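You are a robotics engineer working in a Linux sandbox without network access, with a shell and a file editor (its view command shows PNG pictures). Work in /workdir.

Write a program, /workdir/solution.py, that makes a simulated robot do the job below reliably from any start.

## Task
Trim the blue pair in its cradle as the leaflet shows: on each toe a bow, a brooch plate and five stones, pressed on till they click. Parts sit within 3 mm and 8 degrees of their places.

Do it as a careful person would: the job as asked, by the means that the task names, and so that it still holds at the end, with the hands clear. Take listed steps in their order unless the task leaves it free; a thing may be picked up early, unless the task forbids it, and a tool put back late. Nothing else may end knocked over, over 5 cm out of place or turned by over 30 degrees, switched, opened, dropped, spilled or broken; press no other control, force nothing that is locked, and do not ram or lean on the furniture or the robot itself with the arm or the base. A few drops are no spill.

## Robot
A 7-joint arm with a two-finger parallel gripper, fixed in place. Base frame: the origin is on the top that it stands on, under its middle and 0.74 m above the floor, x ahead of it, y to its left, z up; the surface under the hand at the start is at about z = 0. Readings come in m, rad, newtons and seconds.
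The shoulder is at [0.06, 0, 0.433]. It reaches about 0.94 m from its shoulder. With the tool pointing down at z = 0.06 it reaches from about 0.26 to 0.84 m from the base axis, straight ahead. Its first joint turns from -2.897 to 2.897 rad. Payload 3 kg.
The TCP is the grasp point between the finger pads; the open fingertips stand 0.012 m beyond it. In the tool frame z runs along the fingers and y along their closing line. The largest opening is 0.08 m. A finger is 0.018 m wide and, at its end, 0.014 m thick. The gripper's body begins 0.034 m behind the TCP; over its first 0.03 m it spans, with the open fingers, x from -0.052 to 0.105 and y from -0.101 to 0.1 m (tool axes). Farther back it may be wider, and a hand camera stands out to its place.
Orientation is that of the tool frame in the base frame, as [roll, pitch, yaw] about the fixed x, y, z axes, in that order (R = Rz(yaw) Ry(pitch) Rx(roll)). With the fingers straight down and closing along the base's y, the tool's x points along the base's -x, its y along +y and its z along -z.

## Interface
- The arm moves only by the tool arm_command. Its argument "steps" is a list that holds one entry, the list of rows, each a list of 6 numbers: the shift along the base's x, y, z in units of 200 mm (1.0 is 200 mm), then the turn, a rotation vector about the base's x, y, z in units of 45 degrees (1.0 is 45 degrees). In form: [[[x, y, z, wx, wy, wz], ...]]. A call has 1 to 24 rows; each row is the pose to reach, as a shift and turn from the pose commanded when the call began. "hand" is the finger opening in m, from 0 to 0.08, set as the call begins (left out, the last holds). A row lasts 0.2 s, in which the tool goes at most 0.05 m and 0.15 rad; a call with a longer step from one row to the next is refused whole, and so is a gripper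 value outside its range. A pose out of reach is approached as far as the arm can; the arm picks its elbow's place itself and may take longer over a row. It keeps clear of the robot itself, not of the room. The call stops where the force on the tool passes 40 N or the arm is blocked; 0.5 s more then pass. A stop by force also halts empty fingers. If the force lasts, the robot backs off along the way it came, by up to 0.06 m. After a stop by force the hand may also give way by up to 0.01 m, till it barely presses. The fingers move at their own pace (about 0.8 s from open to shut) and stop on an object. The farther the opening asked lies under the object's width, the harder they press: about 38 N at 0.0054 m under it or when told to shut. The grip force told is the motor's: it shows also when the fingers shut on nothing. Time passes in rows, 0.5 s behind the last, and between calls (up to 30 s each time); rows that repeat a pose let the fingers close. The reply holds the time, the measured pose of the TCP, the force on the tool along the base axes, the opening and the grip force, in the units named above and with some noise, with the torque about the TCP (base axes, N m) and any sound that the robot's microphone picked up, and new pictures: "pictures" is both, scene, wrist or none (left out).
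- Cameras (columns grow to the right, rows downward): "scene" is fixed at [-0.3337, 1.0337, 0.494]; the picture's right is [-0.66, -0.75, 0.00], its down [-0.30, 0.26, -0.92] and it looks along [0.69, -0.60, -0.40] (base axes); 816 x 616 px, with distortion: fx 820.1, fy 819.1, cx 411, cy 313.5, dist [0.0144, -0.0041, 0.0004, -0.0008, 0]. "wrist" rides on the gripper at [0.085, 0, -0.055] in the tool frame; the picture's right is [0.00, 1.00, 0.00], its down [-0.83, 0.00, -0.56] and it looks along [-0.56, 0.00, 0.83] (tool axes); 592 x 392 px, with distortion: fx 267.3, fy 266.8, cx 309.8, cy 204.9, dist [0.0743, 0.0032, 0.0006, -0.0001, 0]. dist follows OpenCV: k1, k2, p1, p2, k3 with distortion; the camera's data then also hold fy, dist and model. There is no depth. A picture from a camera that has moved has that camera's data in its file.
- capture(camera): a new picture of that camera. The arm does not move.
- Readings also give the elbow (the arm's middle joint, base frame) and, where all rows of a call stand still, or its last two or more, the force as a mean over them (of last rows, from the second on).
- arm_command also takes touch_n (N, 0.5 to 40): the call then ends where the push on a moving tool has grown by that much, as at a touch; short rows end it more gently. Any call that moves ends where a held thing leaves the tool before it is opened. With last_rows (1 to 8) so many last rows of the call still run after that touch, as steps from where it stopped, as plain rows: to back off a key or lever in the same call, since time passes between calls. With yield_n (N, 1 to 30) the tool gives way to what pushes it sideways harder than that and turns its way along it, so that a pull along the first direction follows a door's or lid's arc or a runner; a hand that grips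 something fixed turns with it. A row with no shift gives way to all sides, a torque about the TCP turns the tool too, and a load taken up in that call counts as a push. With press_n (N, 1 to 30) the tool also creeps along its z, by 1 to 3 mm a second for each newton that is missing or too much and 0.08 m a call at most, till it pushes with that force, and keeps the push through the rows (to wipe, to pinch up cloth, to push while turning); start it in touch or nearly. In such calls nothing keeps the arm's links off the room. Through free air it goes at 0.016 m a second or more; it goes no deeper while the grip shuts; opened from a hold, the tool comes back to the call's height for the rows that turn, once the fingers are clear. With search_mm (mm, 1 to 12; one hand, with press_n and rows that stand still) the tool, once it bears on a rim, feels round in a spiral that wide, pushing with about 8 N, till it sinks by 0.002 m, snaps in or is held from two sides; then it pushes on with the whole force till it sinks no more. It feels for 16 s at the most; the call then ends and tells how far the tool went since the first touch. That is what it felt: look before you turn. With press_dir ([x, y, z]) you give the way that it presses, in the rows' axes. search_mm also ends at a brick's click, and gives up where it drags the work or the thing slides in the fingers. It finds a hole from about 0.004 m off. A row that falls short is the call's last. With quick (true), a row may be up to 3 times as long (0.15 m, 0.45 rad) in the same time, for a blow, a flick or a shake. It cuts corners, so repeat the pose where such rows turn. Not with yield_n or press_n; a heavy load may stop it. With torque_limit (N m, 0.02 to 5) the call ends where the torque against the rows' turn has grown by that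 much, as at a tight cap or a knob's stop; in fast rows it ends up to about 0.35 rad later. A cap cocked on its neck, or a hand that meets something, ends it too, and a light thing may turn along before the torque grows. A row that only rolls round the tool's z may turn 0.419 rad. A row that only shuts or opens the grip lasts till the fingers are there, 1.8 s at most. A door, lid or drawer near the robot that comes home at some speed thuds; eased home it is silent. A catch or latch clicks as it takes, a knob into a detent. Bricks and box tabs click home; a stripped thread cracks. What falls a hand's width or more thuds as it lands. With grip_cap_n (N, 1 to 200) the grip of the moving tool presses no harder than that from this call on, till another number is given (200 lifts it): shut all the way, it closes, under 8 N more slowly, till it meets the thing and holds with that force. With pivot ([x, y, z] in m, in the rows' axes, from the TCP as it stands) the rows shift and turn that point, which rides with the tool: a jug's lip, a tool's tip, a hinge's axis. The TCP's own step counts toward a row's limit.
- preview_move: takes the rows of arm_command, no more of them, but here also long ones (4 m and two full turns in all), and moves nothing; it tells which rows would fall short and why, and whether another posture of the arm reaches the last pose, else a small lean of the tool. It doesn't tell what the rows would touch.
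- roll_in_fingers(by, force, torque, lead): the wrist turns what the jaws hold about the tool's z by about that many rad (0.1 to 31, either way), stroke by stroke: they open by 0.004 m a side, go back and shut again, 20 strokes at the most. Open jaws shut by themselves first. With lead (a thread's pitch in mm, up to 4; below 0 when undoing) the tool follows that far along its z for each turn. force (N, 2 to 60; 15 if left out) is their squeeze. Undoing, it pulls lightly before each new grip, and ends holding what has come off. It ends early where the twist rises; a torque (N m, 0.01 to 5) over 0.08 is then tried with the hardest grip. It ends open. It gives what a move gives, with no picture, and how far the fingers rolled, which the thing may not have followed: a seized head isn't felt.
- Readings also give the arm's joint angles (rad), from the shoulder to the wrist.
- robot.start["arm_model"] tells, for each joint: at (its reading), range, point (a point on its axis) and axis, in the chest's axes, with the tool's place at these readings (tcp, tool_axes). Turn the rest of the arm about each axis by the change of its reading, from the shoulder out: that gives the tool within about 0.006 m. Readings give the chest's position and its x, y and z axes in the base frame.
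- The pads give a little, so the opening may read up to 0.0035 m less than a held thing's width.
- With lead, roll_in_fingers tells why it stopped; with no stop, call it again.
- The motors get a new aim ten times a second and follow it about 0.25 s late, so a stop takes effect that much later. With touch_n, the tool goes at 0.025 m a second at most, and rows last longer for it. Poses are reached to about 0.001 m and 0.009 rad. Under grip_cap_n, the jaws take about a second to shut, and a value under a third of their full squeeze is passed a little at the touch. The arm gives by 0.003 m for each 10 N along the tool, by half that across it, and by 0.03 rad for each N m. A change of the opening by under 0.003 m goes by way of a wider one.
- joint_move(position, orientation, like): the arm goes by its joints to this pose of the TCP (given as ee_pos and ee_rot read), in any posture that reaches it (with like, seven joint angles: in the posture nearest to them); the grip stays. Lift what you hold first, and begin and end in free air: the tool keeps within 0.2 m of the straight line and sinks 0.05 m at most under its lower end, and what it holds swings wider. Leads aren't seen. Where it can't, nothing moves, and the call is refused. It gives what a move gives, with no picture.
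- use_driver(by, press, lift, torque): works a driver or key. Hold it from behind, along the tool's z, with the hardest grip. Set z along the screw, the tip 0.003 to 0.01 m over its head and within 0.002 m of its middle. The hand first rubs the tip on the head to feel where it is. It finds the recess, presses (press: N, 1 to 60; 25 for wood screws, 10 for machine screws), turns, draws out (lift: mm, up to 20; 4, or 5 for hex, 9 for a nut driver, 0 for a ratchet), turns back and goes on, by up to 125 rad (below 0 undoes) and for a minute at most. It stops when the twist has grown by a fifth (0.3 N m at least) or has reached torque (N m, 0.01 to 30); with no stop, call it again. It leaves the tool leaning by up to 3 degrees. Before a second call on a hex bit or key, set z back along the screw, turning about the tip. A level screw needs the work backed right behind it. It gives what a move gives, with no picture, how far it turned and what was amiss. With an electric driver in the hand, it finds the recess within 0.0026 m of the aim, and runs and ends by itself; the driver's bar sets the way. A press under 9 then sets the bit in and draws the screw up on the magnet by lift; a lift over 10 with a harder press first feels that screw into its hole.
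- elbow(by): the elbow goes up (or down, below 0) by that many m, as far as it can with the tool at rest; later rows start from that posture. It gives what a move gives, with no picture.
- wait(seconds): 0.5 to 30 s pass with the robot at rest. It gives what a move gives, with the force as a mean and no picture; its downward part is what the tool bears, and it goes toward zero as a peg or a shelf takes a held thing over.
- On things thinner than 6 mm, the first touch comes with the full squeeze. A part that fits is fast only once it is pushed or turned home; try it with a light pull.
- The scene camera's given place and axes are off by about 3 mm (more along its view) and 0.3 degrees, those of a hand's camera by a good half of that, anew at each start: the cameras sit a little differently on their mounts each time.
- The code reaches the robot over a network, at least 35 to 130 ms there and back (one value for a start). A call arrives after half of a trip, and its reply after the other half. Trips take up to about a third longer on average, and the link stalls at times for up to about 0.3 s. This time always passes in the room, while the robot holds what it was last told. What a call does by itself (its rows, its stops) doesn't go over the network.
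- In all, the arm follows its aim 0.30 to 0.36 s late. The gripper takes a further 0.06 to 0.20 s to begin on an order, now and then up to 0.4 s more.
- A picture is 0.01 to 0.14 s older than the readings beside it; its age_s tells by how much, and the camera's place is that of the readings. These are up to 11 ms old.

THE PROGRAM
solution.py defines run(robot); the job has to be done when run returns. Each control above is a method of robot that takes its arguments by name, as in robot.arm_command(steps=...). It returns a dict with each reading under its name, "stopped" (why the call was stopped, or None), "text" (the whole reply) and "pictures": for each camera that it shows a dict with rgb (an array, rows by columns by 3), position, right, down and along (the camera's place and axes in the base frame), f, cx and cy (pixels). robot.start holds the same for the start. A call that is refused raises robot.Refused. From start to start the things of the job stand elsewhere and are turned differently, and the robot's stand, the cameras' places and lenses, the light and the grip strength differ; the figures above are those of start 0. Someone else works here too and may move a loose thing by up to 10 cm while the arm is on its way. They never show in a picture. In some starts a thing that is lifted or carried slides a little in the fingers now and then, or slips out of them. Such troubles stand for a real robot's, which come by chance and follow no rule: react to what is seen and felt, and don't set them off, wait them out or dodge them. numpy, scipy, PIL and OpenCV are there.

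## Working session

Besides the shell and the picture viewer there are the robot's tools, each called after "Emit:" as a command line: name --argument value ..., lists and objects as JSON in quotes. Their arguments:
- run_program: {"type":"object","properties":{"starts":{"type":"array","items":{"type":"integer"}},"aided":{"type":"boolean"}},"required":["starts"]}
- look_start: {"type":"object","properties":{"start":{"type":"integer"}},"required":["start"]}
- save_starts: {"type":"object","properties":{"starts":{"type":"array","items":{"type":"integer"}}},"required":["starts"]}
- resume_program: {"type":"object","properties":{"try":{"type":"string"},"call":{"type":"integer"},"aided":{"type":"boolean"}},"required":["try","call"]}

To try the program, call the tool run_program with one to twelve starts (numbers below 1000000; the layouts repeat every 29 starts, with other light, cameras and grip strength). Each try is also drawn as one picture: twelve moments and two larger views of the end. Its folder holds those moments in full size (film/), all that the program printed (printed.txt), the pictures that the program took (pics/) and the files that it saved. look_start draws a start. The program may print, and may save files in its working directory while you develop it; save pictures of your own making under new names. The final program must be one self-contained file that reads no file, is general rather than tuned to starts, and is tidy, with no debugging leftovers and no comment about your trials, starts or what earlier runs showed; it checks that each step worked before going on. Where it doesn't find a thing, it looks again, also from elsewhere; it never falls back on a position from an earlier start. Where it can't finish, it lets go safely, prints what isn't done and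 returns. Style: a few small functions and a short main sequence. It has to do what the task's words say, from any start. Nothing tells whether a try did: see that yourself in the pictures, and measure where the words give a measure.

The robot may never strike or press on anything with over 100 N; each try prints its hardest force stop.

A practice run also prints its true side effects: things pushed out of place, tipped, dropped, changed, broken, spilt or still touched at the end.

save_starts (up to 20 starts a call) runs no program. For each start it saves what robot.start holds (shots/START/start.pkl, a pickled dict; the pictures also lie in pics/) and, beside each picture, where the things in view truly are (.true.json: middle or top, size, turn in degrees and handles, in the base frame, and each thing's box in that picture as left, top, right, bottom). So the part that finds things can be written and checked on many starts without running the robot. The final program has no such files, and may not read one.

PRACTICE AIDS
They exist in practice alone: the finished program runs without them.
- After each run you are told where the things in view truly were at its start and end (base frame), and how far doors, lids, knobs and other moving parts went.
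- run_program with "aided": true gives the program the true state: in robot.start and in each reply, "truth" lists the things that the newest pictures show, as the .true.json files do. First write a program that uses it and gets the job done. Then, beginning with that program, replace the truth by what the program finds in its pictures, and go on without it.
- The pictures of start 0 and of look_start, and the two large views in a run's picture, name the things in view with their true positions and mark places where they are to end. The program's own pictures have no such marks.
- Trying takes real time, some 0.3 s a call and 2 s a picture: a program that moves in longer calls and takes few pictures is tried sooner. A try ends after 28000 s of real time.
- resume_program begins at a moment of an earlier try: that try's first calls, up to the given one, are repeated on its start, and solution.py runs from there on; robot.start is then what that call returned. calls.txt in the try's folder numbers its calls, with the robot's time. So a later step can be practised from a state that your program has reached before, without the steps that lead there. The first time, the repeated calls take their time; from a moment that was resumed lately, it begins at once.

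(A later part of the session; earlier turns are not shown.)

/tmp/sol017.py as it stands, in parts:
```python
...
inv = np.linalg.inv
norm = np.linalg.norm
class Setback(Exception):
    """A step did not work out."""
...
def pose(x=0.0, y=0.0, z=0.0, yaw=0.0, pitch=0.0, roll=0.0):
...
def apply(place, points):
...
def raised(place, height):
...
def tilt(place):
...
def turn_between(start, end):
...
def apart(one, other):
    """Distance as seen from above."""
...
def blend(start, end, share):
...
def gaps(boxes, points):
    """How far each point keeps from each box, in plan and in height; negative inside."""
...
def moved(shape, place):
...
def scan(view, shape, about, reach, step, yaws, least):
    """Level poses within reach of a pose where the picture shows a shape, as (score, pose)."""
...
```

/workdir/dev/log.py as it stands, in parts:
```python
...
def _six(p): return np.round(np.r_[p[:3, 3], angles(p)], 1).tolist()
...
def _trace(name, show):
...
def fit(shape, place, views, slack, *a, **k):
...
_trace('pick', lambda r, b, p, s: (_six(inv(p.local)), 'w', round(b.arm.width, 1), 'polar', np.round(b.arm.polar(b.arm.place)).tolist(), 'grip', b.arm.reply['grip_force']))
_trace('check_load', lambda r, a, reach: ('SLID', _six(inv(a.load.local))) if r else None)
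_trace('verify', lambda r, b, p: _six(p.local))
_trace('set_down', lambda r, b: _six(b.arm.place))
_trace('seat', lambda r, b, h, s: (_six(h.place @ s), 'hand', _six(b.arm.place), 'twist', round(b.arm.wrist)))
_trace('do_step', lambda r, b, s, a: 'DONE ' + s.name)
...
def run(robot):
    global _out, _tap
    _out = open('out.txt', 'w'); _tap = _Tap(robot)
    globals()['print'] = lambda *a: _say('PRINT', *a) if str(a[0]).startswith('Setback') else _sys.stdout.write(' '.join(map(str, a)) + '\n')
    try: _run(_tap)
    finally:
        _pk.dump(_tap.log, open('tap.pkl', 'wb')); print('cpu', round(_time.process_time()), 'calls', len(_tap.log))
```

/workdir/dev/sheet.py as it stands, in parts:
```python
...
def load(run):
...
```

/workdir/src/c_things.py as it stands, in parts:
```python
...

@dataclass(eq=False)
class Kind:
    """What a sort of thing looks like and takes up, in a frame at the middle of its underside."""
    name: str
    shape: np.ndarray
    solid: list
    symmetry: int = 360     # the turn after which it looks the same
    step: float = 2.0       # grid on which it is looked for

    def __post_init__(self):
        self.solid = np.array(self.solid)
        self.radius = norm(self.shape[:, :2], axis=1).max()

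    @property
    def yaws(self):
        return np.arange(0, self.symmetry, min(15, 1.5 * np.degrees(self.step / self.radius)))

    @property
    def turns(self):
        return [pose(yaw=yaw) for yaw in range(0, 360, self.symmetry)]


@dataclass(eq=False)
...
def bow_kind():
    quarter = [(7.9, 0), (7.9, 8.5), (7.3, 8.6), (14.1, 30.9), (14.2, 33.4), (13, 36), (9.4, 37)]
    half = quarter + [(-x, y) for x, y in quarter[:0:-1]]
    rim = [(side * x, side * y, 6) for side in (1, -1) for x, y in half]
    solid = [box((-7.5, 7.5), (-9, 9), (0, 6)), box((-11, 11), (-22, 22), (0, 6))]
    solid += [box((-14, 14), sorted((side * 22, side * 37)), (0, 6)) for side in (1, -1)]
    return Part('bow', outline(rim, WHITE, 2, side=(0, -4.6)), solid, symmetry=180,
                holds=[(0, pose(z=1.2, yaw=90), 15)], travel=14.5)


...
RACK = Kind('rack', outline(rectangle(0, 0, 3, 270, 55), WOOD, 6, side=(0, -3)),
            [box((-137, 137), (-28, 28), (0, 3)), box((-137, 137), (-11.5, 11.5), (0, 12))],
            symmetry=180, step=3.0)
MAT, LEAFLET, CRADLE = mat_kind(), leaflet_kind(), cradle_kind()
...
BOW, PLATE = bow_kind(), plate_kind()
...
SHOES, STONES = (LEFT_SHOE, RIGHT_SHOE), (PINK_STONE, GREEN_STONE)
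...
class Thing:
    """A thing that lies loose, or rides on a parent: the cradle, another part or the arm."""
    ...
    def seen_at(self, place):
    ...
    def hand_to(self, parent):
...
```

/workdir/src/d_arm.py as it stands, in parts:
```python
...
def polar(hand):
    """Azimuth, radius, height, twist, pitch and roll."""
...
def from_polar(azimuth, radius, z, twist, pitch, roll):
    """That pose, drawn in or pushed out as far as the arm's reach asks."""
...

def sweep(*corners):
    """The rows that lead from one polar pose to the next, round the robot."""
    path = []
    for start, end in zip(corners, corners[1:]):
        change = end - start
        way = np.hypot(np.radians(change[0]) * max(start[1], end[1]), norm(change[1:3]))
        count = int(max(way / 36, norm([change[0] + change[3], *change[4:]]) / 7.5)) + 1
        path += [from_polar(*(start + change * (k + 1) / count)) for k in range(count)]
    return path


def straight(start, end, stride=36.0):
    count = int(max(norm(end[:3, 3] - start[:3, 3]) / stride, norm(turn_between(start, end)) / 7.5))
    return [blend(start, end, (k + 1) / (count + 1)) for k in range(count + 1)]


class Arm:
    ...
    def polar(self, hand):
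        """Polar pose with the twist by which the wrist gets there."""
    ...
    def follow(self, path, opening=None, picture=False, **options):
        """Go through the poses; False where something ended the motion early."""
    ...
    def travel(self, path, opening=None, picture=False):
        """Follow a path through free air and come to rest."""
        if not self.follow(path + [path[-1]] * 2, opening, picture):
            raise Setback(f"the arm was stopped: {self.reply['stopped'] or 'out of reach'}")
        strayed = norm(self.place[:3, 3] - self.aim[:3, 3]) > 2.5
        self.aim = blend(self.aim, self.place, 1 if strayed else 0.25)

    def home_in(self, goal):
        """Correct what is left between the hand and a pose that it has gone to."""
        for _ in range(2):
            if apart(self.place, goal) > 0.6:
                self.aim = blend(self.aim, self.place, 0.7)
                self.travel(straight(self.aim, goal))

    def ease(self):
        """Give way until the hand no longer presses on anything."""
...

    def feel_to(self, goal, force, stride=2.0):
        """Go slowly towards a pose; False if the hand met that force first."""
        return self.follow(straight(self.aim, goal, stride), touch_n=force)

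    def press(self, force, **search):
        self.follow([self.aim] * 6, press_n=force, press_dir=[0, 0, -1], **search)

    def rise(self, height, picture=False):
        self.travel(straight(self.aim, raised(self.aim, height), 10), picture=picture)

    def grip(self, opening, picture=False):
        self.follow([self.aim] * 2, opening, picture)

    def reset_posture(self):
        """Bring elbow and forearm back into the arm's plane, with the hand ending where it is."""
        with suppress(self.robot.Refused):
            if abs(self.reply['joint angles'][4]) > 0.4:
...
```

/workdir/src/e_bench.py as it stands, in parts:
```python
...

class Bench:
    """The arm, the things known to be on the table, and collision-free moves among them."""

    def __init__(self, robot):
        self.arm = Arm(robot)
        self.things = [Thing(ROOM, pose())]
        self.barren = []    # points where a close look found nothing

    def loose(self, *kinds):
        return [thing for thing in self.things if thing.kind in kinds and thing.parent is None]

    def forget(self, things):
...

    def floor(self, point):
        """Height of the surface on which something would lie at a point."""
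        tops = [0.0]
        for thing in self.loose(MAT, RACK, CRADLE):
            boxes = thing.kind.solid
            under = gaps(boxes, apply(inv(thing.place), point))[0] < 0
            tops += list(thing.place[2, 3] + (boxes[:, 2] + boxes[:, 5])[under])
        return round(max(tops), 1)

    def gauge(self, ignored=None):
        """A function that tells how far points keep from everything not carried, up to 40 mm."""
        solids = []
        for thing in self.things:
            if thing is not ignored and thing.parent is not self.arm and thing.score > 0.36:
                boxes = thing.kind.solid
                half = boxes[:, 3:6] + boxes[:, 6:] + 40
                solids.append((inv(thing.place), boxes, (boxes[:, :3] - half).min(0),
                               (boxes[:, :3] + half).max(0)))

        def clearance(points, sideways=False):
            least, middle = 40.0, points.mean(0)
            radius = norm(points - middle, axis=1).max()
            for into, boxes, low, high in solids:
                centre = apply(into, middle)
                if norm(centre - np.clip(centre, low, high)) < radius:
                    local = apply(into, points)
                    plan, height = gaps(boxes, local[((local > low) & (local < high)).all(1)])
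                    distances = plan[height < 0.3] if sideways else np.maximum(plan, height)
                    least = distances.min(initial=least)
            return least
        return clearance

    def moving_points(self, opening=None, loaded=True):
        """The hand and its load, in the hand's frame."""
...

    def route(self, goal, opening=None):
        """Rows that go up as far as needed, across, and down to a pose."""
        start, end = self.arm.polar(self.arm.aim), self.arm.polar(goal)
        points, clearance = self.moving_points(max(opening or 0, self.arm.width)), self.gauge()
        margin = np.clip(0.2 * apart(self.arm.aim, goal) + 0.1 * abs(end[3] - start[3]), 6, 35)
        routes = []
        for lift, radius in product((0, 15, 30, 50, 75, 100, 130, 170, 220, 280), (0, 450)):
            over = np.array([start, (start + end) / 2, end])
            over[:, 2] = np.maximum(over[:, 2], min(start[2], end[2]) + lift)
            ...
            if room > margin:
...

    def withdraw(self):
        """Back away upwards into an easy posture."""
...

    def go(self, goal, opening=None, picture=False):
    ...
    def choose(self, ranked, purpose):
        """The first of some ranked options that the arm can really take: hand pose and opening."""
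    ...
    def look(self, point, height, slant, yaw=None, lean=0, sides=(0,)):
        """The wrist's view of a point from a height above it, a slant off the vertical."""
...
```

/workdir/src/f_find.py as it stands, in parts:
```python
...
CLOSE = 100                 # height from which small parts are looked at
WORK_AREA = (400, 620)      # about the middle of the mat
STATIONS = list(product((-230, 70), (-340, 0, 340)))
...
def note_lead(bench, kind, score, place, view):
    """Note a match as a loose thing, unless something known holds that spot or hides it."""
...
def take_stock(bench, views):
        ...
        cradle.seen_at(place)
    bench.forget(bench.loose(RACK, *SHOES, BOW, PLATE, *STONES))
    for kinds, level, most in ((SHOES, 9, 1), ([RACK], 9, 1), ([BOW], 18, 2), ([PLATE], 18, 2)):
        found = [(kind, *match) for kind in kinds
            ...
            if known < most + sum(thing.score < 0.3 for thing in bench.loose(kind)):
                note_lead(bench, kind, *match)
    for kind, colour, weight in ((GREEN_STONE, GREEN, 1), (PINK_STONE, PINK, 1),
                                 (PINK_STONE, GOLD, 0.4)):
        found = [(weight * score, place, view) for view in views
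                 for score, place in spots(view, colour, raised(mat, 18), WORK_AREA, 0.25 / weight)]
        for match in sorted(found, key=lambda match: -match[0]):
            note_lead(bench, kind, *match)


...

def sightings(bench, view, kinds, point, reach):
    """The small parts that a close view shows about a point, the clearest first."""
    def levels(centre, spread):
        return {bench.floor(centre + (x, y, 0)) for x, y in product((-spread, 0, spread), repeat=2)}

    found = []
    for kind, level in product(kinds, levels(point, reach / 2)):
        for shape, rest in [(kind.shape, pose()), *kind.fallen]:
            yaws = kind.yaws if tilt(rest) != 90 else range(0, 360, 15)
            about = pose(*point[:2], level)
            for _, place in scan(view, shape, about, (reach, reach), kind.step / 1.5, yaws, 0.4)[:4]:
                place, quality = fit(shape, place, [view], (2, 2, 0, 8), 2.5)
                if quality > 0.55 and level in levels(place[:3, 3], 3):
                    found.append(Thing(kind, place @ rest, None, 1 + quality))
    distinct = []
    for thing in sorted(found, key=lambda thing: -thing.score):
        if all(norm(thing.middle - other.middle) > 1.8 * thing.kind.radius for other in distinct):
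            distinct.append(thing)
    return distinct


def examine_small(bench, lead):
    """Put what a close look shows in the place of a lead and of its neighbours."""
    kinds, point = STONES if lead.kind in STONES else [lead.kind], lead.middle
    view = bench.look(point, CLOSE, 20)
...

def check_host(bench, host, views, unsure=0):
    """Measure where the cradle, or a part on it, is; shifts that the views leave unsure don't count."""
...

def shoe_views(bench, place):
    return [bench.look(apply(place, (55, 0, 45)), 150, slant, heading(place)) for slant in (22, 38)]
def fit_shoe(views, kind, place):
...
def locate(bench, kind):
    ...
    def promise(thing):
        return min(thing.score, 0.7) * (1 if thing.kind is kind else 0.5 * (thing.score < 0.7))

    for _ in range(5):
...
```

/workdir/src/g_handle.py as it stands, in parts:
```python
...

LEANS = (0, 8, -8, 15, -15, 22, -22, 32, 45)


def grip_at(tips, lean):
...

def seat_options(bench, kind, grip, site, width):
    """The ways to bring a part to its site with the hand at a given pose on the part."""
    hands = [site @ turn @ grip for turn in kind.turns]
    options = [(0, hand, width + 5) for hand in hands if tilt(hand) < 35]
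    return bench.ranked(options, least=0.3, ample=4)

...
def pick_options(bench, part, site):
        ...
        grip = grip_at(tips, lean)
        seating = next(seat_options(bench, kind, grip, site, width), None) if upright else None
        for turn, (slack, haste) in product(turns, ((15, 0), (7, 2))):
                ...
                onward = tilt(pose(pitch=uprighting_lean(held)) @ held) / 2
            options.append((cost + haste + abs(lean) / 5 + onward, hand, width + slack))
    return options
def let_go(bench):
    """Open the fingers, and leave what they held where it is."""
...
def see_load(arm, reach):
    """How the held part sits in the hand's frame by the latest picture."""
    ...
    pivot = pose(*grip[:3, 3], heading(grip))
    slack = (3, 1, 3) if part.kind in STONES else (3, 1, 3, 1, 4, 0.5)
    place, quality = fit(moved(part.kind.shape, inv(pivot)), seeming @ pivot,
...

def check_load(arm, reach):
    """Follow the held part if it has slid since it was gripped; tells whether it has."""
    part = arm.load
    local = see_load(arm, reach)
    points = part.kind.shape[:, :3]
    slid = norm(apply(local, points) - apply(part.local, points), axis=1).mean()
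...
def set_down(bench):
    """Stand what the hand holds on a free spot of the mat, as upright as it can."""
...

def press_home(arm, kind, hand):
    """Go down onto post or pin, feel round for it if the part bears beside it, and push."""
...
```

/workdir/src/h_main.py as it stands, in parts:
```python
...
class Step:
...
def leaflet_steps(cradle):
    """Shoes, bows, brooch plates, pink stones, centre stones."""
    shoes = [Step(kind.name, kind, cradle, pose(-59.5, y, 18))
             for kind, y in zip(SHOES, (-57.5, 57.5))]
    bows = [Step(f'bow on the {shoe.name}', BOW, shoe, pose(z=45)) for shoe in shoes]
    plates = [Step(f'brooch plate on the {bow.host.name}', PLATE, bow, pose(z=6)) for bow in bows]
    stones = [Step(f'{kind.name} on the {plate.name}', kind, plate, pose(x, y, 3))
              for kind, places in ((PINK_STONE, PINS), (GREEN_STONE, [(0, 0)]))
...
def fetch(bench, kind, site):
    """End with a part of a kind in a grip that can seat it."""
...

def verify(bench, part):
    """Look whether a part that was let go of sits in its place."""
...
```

View /workdir/v/a.png

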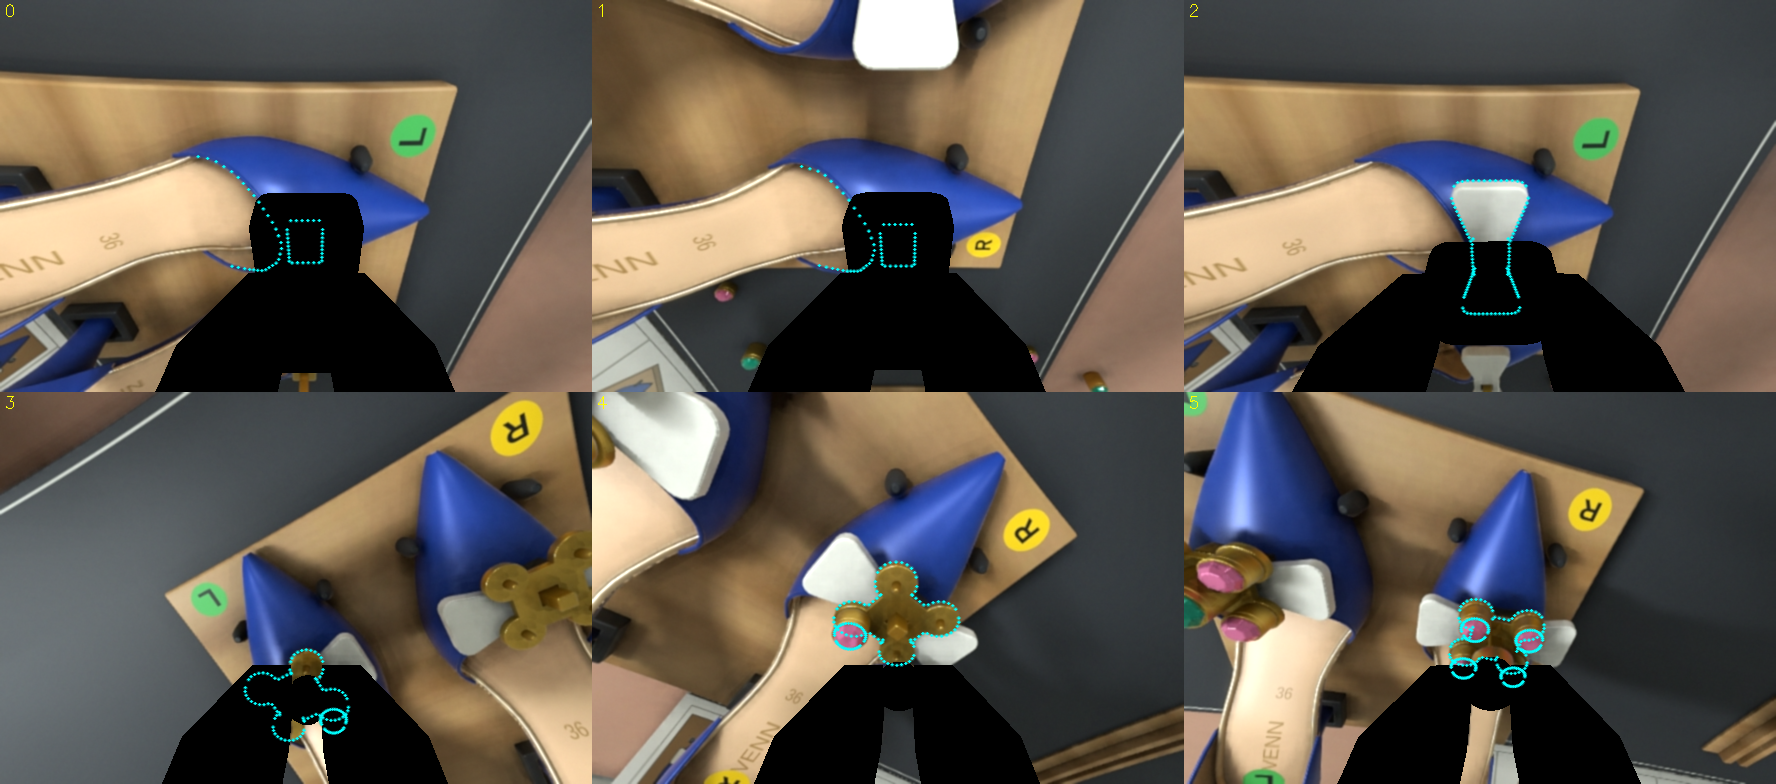

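```bash
cd /workdir; cp -r src /tmp/src017
python3 - <<'E'
import re
def sub(f, a, b):
    s=open(f).read(); assert s.count(a)==1,(f,a,s.count(a)); open(f,'w').write(s.replace(a,b))
def between(f, a, b, new):
    s=open(f).read(); i=s.index(a); j=s.index(b,i) if b else len(s); open(f,'w').write(s[:i]+new+s[j:])

sub('src/c_things.py', "holds=[(0, pose(z=1.2, yaw=90), 15)], travel=14.5)", "holds=[(0, pose(z=1.2, yaw=90), 15), (12, pose(z=1.2), 74)], travel=14.5)")

between('src/d_arm.py', 'def sweep(', 'def straight(', '''def spaced(corners, stride):
    """Polar poses that lead from corner to corner, round the robot, at most a stride apart."""
    line = [corners[0]]
    for start, end in zip(corners, corners[1:]):
        change = end - start
        way = np.hypot(np.radians(change[0]) * max(start[1], end[1]), norm(change[1:3]))
        count = int(max(way, 5 * norm([change[0] + change[3], *change[4:]])) / stride) + 1
        line += [start + change * (k + 1) / count for k in range(count)]
    return np.array(line)


''')
sub('src/d_arm.py', '''            raise Setback(f"the arm was stopped: {self.reply['stopped'] or 'out of reach'}")
''', '''            raise Setback(f"the arm was stopped: {self.reply['stopped'] or 'out of reach'}")
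        self.mind_load()
''')
sub('src/d_arm.py', '''    def home_in(self, goal):''', '''    @property
    def lost_load(self):
        return self.load is not None and self.width < 4

    def mind_load(self):
        if self.lost_load:
            raise Setback(f'the {self.load.kind.name} has slipped out')

    def home_in(self, goal):''')
sub('src/d_arm.py', "if apart(self.place, goal) > 0.6:\n                self.aim = blend(self.aim, self.place, 0.7)", "if apart(self.place, goal) > 0.8:\n                self.aim = blend(self.aim, self.place, 0.5)")
between('src/d_arm.py', '    def feel_to(', '    def rise(', '''    def feel_to(self, goal, force, stride=2.0):
        """Go slowly towards a pose; False if the hand met that force first."""
        arrived = self.follow(straight(self.aim, goal, stride), touch_n=force)
        self.mind_load()
        return arrived

    def press(self, force, **search):
        """Push down until the hand sinks no more."""
        for _ in range(4):
            height = self.place[2, 3]
            self.follow([self.aim] * 6, press_n=force, press_dir=[0, 0, -1], **search)
            self.mind_load()
            if search or self.clicked or height - self.place[2, 3] < 1.5:
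                break

''')

sub('src/e_bench.py', '''

class Bench:''', '''LIFTS = (0, 8, 16, 25, 35, 47, 60, 75, 92, 110, 130, 155, 180, 220, 280)
STRIDE = 18.5               # between the poses at which a way is checked; a row takes two


class Bench:''')
between('src/e_bench.py', '    def floor(', '    def gauge(', '''    def floor(self, point, trimmings=False):
        """Height of the surface on which something would lie at a point."""
        tops, fixed = [0.0], [thing for thing in self.things if isinstance(thing.parent, Thing)]
        for thing in self.loose(MAT, RACK, CRADLE) + fixed * trimmings:
            boxes = thing.kind.solid
            under = gaps(boxes, apply(inv(thing.place), point))[0] < 0
            tops += list(thing.place[2, 3] + (boxes[:, 2] + boxes[:, 5])[under])
        return round(max(tops), 1)

''')
between('src/e_bench.py', '    def route(', '    def withdraw(', '''    def courses(self, goal):
        """Corners of the ways to a pose: direct, wide of the base and, with a load, round the toes."""
        start, end = self.arm.polar(self.arm.aim), self.arm.polar(goal)
        detours = [[]]
        if apart(self.arm.aim, goal) > 60 or abs(end[3] - start[3]) > 30:
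            detours += [[((start[0] + end[0]) / 2, 450)]] * (int(min(start[1], end[1])) < 400)
            for cradle in self.loose(CRADLE) if self.arm.load else ():
                side = apply(inv(cradle.place), goal[:3, 3])[1]
                front, left, right = (polar(cradle.place @ pose(-165, y))[:2]
                                      for y in (side, -160, 160))
                detours += [[front], [left], [right], [left, front], [right, front]]
        for detour in detours:
            plan = np.array([start[:2], *detour, end[:2]])
            way = np.cumsum(np.r_[0, norm(np.diff(plan, axis=0) * (7, 1), axis=1) + 1])
            corners = start + np.outer(way / way[-1], end - start)
            corners[:, :2] = plan
            if self.arm.load:
                corners[:, 2] = min(start[2], end[2])
            yield corners

    def route(self, goal, opening=None):
        """Rows that lead to a pose with room to spare; a load is kept low."""
        arm, clearance = self.arm, self.gauge()
        points = self.moving_points(max(opening or 0, arm.width))
        start, end = arm.polar(arm.aim), arm.polar(goal)

        def headroom(values, margin):
            tried = []
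            for lift in LIFTS:
                hand = from_polar(*values + (0, 0, lift, 0, 0, 0))
                shortage = max(0, margin - clearance(apply(hand, points)))
                tried.append((shortage + lift / 40, shortage, values[2] + lift))
                if not shortage:
                    break
            return min(tried)[1:]

        least, best = np.inf, None
        for corners in self.courses(goal):
            line = spaced(corners, STRIDE)
            toll = 1 + np.maximum(0, 320 - line[:, 1]) / 25
            if toll.sum() < least:
                inward = np.minimum(np.arange(len(line)), np.arange(len(line))[::-1])
                margins = np.minimum(4 + 5 * inward, 25 if arm.load else 35)
                shortage, height = np.array(list(map(headroom, line, margins))).T
                height[[0, -1]] = np.maximum(height[[0, -1]], (start[2], end[2]))
                height = ndimage.maximum_filter1d(height, 3)
                line[:, 2] = np.minimum(np.maximum.accumulate(height),
                                        np.maximum.accumulate(height[::-1])[::-1])
                cost = (toll + shortage + (line[:, 2] / (80 if arm.load else 400)) ** 2).sum()
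                if cost < least:
                    least, best = cost, line
        up, down = spaced([start, best[0]], 2 * STRIDE), spaced([best[-1], end], 2 * STRIDE)
        across = spaced([*best[:-1:2], best[-1]], 2.2 * STRIDE)
        climbs, sinks = best[0, 2] > start[2] + 1, best[-1, 2] > end[2] + 1
        rows = [*up[1:]] * int(climbs) + [*across[int(not climbs):]] + [*down] * int(sinks)
        return [from_polar(*values) for values in rows]

''')

# ---- finding
sub('src/f_find.py', '''    bench.forget(bench.loose(RACK, *SHOES, BOW, PLATE, *STONES))
''', '''    earlier = [thing for thing in bench.loose(BOW, PLATE, *STONES) if thing.score >= HEARSAY]
    bench.forget(bench.loose(RACK, *SHOES, BOW, PLATE, *STONES))
''')
sub('src/f_find.py', '''            note_lead(bench, kind, *match)


def survey''', '''            note_lead(bench, kind, *match)
    for thing in earlier:
        if all(norm(thing.middle - seen.middle) > 20 or seen.score < HEARSAY
               for seen in bench.loose(thing.kind)):
            bench.things.append(Thing(thing.kind, thing.place, None, HEARSAY))


def survey''')
sub('src/e_bench.py', "thing.score > 0.36", "thing.score > HEARSAY")
sub('src/e_bench.py', "LIFTS = (", "HEARSAY = 0.36              # score of a thing that is not in sight where it last was\nLIFTS = (")
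between('src/f_find.py', 'def sightings(', 'def examine_small(', '''def sightings(bench, view, kinds, point, reach):
    """The loose small parts that a close view shows about a point, the clearest first."""
    def levels(centre, spread):
        return {bench.floor(centre + (x, y, 0), trimmings)
                for x, y in product((-spread, 0, spread), repeat=2)
                for trimmings in {False, bool(point[2] > ALOFT)}}

    found = []
    for kind, level in product(kinds, levels(point, reach / 2) | levels(point, 5)):
        for shape, rest in [(kind.shape, pose()), *kind.fallen]:
            yaws = kind.yaws if tilt(rest) != 90 else range(0, 360, 15)
            about = pose(*point[:2], level)
            for _, place in scan(view, shape, about, (reach, reach), kind.step / 1.5, yaws, 0.4)[:4]:
                place, quality = fit(shape, place, [view], (2, 2, 0, 8), 2.5)
                if quality > (0.75 if level > ALOFT else 0.55) and level in levels(place[:3, 3], 4):
                    found.append(Thing(kind, place @ rest, None, 1 + quality))
    distinct = [thing for thing in bench.things if thing.kind in kinds and thing.parent]
    for thing in sorted(found, key=lambda thing: -thing.score):
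        if all(norm(thing.middle - other.middle) > 1.8 * thing.kind.radius for other in distinct):
            distinct.append(thing)
    return [thing for thing in distinct if thing.parent is None]


''')
sub('src/f_find.py', "WORK_AREA = ", "ALOFT = 55                  # what lies higher than this lies on a shoe\nWORK_AREA = ")
between('src/f_find.py', 'def check_host(', 'def shoe_views(', '''def check_host(bench, host, views):
    """Measure where the cradle, or a part on it, is."""
    shapes = [moved(thing.kind.shape, thing.local) for thing in bench.things
              if thing.parent is host and thing.kind in STONES]
    slack = (2, 2, 0, 1 if host.kind in (CRADLE, *SHOES) else 4)
    place, quality = fit(np.vstack([host.kind.shape, *shapes]), host.place, views, slack, 4)
    if quality < 0.3:
        raise Setback(f'the {host.kind.name} is not where it was')
    if host.kind is not CRADLE or apart(place, host.place) > 1.5:
        host.seen_at(place)


def inspect(bench, host):
    if host.kind is CRADLE:
        view = bench.look(host.middle, 220, 20)
    else:
        view = bench.look(np.r_[host.place[:2, 3], bench.floor(host.place[:3, 3], True) - 10],
                          CLOSE, 18)
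    check_host(bench, host, [view])


''')
sub('src/f_find.py', '''        return min(thing.score, 0.7) * (1 if thing.kind is kind else 0.5 * (thing.score < 0.7))
''', '''        if thing.kind is not kind:
            return 0.5 * thing.score * (thing.score < 0.7)
        return min(thing.score, 0.7) + (thing.place[2, 3] > ALOFT)
''')

# ---- handling
sub('src/g_handle.py', "return bench.ranked(options, least=0.3, ample=4)", "return bench.ranked(options, least, ample=4)")
sub('src/g_handle.py', "def seat_options(bench, kind, grip, site, width):", "def seat_options(bench, kind, grip, site, width, least=-1.0):")
sub('src/g_handle.py', "seating = next(seat_options(bench, kind, grip, site, width), None) if upright else None", "seating = upright and next(seat_options(bench, kind, grip, site, width, 0.3), None)")
sub('src/g_handle.py', "hand, width + slack))", "hand, min(width + slack, 80)))")
sub('src/g_handle.py', "options = [(0, hand, width + 5) for", "options = [(0, hand, min(width + 5, 80)) for")
sub('src/g_handle.py', "slack = (3, 1, 3) if part.kind in STONES", "slack = (0.6, 1, 3) if part.kind in STONES")
sub('src/g_handle.py', "def check_load(arm, reach):", "def check_load(arm):")
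sub('src/g_handle.py', "    local = see_load(arm, reach)\n", "    local = see_load(arm, 5)\n")
between('src/g_handle.py', 'def press_home(', None, '''def lodge(arm, kind, hand):
    """Lower a shoe between its pegs and into its socket, feeling about if it bears beside them."""
    for nudge in NUDGES:
        arm.feel_to(raised(hand @ pose(*nudge), -5), 2)
        if arm.place[2, 3] < hand[2, 3] + 3:
            return
        arm.travel(straight(arm.aim, raised(arm.aim, hand[2, 3] + kind.travel + 3 - arm.aim[2, 3])))
    raise Setback(f'the {kind.name} did not go into the cradle')


def press_on(arm, kind, hand):
    """Go down onto post or pin, feel round for it if the part bears beside it, and push."""
    def proud():
        return arm.place[2, 3] - hand[2, 3]

    def home():
        return arm.clicked if kind in STONES else proud() < 1.5

    arm.clicked = False
    arm.feel_to(raised(hand, -6), 2.5)
    if not home():
        arm.press(5)
    if not home() and proud() > kind.travel - 2.5:
        arm.press(kind.push, search_mm=3)
    if not home():
        arm.press(kind.push)
    if not home() or proud() > 3:
        raise Setback(f'the {kind.name} did not go home')


def seat(bench, site):
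    """Bring the held part to its site, press it home and let go."""
    arm, kind = bench.arm, bench.arm.load.kind
    for _ in range(3):
        ranked = seat_options(bench, kind, inv(arm.load.local), site, arm.width)
        hand, _ = bench.choose(ranked, f'seat the {kind.name}')
        hover = raised(hand, kind.travel + 6)
        bench.go(hover, picture=True)
        if not check_load(arm):
            break
    arm.home_in(hover)
    (lodge if kind in SHOES else press_on)(arm, kind, hand)
    let_go(bench)
''')
sub('src/g_handle.py', '''    for nudge in NUDGES:
        arm.feel_to(raised(hand @ pose(*nudge), -5), 2)
        if arm.place[2, 3] < hand[2, 3] + 3:
            return
        arm.travel(straight(arm.aim, raised(arm.aim, hand[2, 3] + kind.travel + 3 - arm.aim[2, 3])))
''', '''    for nudge in NUDGES:
        if any(nudge):
            arm.rise(hand[2, 3] + kind.travel + 3 - arm.aim[2, 3])
            arm.travel([raised(hand @ pose(*nudge), kind.travel + 3)])
        arm.feel_to(raised(hand @ pose(*nudge), -5), 2)
        if arm.place[2, 3] < hand[2, 3] + 3:
            return
''')
sub('src/g_handle.py', "LEANS = (0, 8, -8, 15, -15, 22, -22, 32, 45)\n", "LEANS = (0, 8, -8, 15, -15, 22, -22, 32, 45)\nNUDGES = ((0, 0), (0.3, 1.1), (0.3, -1.1), (1.5, 0), (-1.5, 0), (0, 2.2), (0, -2.2), (0.3, 0))\n")

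# ---- main
sub('src/h_main.py', "pose(-59.5, y, 18))\n             for kind, y in zip(SHOES, (-57.5, 57.5))]", "pose(-57.5, y, 18))\n             for kind, y in zip(SHOES, (-55.8, 55.8))]")
between('src/h_main.py', 'def verify(', None, '''def misplacement(kind, site, place):
    """Distance and turn of a pose from a site, in shares of what is put up with."""
    turned = min(norm(turn_between(site @ turn, place)) for turn in kind.turns)
    most = (3.2, 2.3) if kind in SHOES else (2.8, 30 if kind in STONES else 7)
    return max(norm(site[:3, 3] - place[:3, 3]) / most[0], turned / most[1])


def verify_shoe(bench, shoe, cradle, slot):
    """The pose of a shoe that was let go of, if it stands in its place."""
    bench.arm.rise(90)
    views = shoe_views(bench, shoe.place)
    place, quality = fit_shoe(views, shoe.kind, shoe.place)
    check_host(bench, cradle, views)
    site = cradle.place @ slot
    if quality > 0.4 and misplacement(shoe.kind, site, place) < 1:
        return fit(shoe.kind.shape, site, views, (3, 3, 0, 2), 4)[0]
    return None


def verify_trimming(bench, part, host, slot):
    """The pose of a trimming that was let go of, if a first or second look shows it in its place."""
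    kind = part.kind
    turn = min(kind.turns, key=lambda turn: norm(turn_between(host.place @ slot @ turn, part.place)))
    bench.arm.rise(50, picture=True)
    for again in (False, True):
        view = bench.look(part.middle, CLOSE, 15) if again else bench.arm.view()
        if again:
            with suppress(Setback):
                check_host(bench, host, [view])
        site = host.place @ slot @ turn
        place, quality = fit(kind.shape, site, [view], (2, 2, 0, 5), 4)
        if quality > 0.4 and misplacement(kind, site, place) < 1:
            return site if kind in STONES else place
    return None


def do_step(bench, step, attempt):
    arm, host = bench.arm, step.host.part
    if arm.load and (attempt % 2 == 0 or step.kind in SHOES):
        set_down(bench)
    if attempt and not arm.load:
        survey(bench, closely=attempt % 3 == 0)
    inspect(bench, host)
    fetch(bench, step.kind, host.place @ step.slot)
    part = arm.load
    seat(bench, host.place @ step.slot)
    place = (verify_shoe if step.kind in SHOES else verify_trimming)(bench, part, host, step.slot)
    if place is None:
        raise Setback(f'the {step.kind.name} does not sit in its place')
    part.parent = host
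    part.seen_at(place)
    step.part = part


def recover(bench):
    """Get clear of whatever the hand has met, and note a part that it has lost."""
    arm = bench.arm
    arm.ease()
    if arm.lost_load:
        part, arm.load = arm.load, None
        part.hand_to(None)
        part.local[2, 3] = bench.floor(part.middle, trimmings=True)
    arm.follow(straight(arm.aim, raised(arm.aim, 25), 8))
    if not arm.load:
        bench.withdraw()


def retire(bench, attempt):
    if bench.arm.load:
        set_down(bench)
    bench.withdraw()


def persist(bench, action, *arguments):
    """Try something until it works; tells whether it has."""
    troubles = Setback, bench.arm.robot.Refused
    for attempt in range(ATTEMPTS):
        try:
            action(bench, *arguments, attempt)
            return True
        except troubles as trouble:
            print(f'Setback: {trouble}')
        with suppress(*troubles):
            recover(bench)
    return False


def run(robot):
    bench, cradle = Bench(robot), Step('cradle', CRADLE)
    steps = leaflet_steps(cradle)
    if persist(bench, explore):
        cradle.part = bench.loose(CRADLE)[0]
        for step in steps:
            if not persist(bench, do_step, step):
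                break
    persist(bench, retire)
    undone = [step.name for step in steps if step.part is None]
    print('Not done: ' + ', '.join(undone) if undone else 'Both shoes are trimmed.')


''')
sub('src/h_main.py', "@dataclass(eq=False)\nclass Step:", "ATTEMPTS = 9\n\n\n@dataclass(eq=False)\nclass Step:")
sub('src/h_main.py', "f'{kind.name} on the {plate.name}'", "f'{kind.name} on the {plate.host.host.name}'")

sub('dev/log.py', "lambda r, a, reach: ('SLID'", "lambda r, a: ('SLID'")
sub('dev/log.py', "_trace('verify', lambda r, b, p: _six(p.local))", "for _n in ('verify_shoe', 'verify_trimming'): _trace(_n, lambda r, b, p, h, s: 'FAILED' if r is None else _six(inv(h.place) @ r))")
sub('dev/log.py', "lambda r, b, h, s: (_six(h.place @ s), 'hand'", "lambda r, b, s: (_six(s), 'hand'")
sub('dev/log.py', "if str(a[0]).startswith('Setback') else _sys.stdout.write(' '.join(map(str, a)) + '\\n')", "if str(a[0]).startswith('Setback') else _sys.stdout.write(' '.join(map(str, a))[:70] + '\\n')")
E
sh dev/b.sh dev/log.py; cat dev/o.sh
```

```text
# usage: o.sh run start [from-call] [to-call]  - compact log
awk -v a=${3:-0} -v b=${4:-99999} '{n=substr($1,2)+0; if(n>=a&&n<=b)print}' /workdir/runs/$1_start$2/out.txt | grep -v -e 'fit find' -e 'fit take_stock' -e 'fit calibrate' -e PRINT -e '^\[[0-9 ]*\] recover' | sed -e 's/stopped in row [0-9]*: the force on the tool changed by as much as wa[a-z ]*/touch /' -e 's/, /,/g' | cut -c1-${W:-170}
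```

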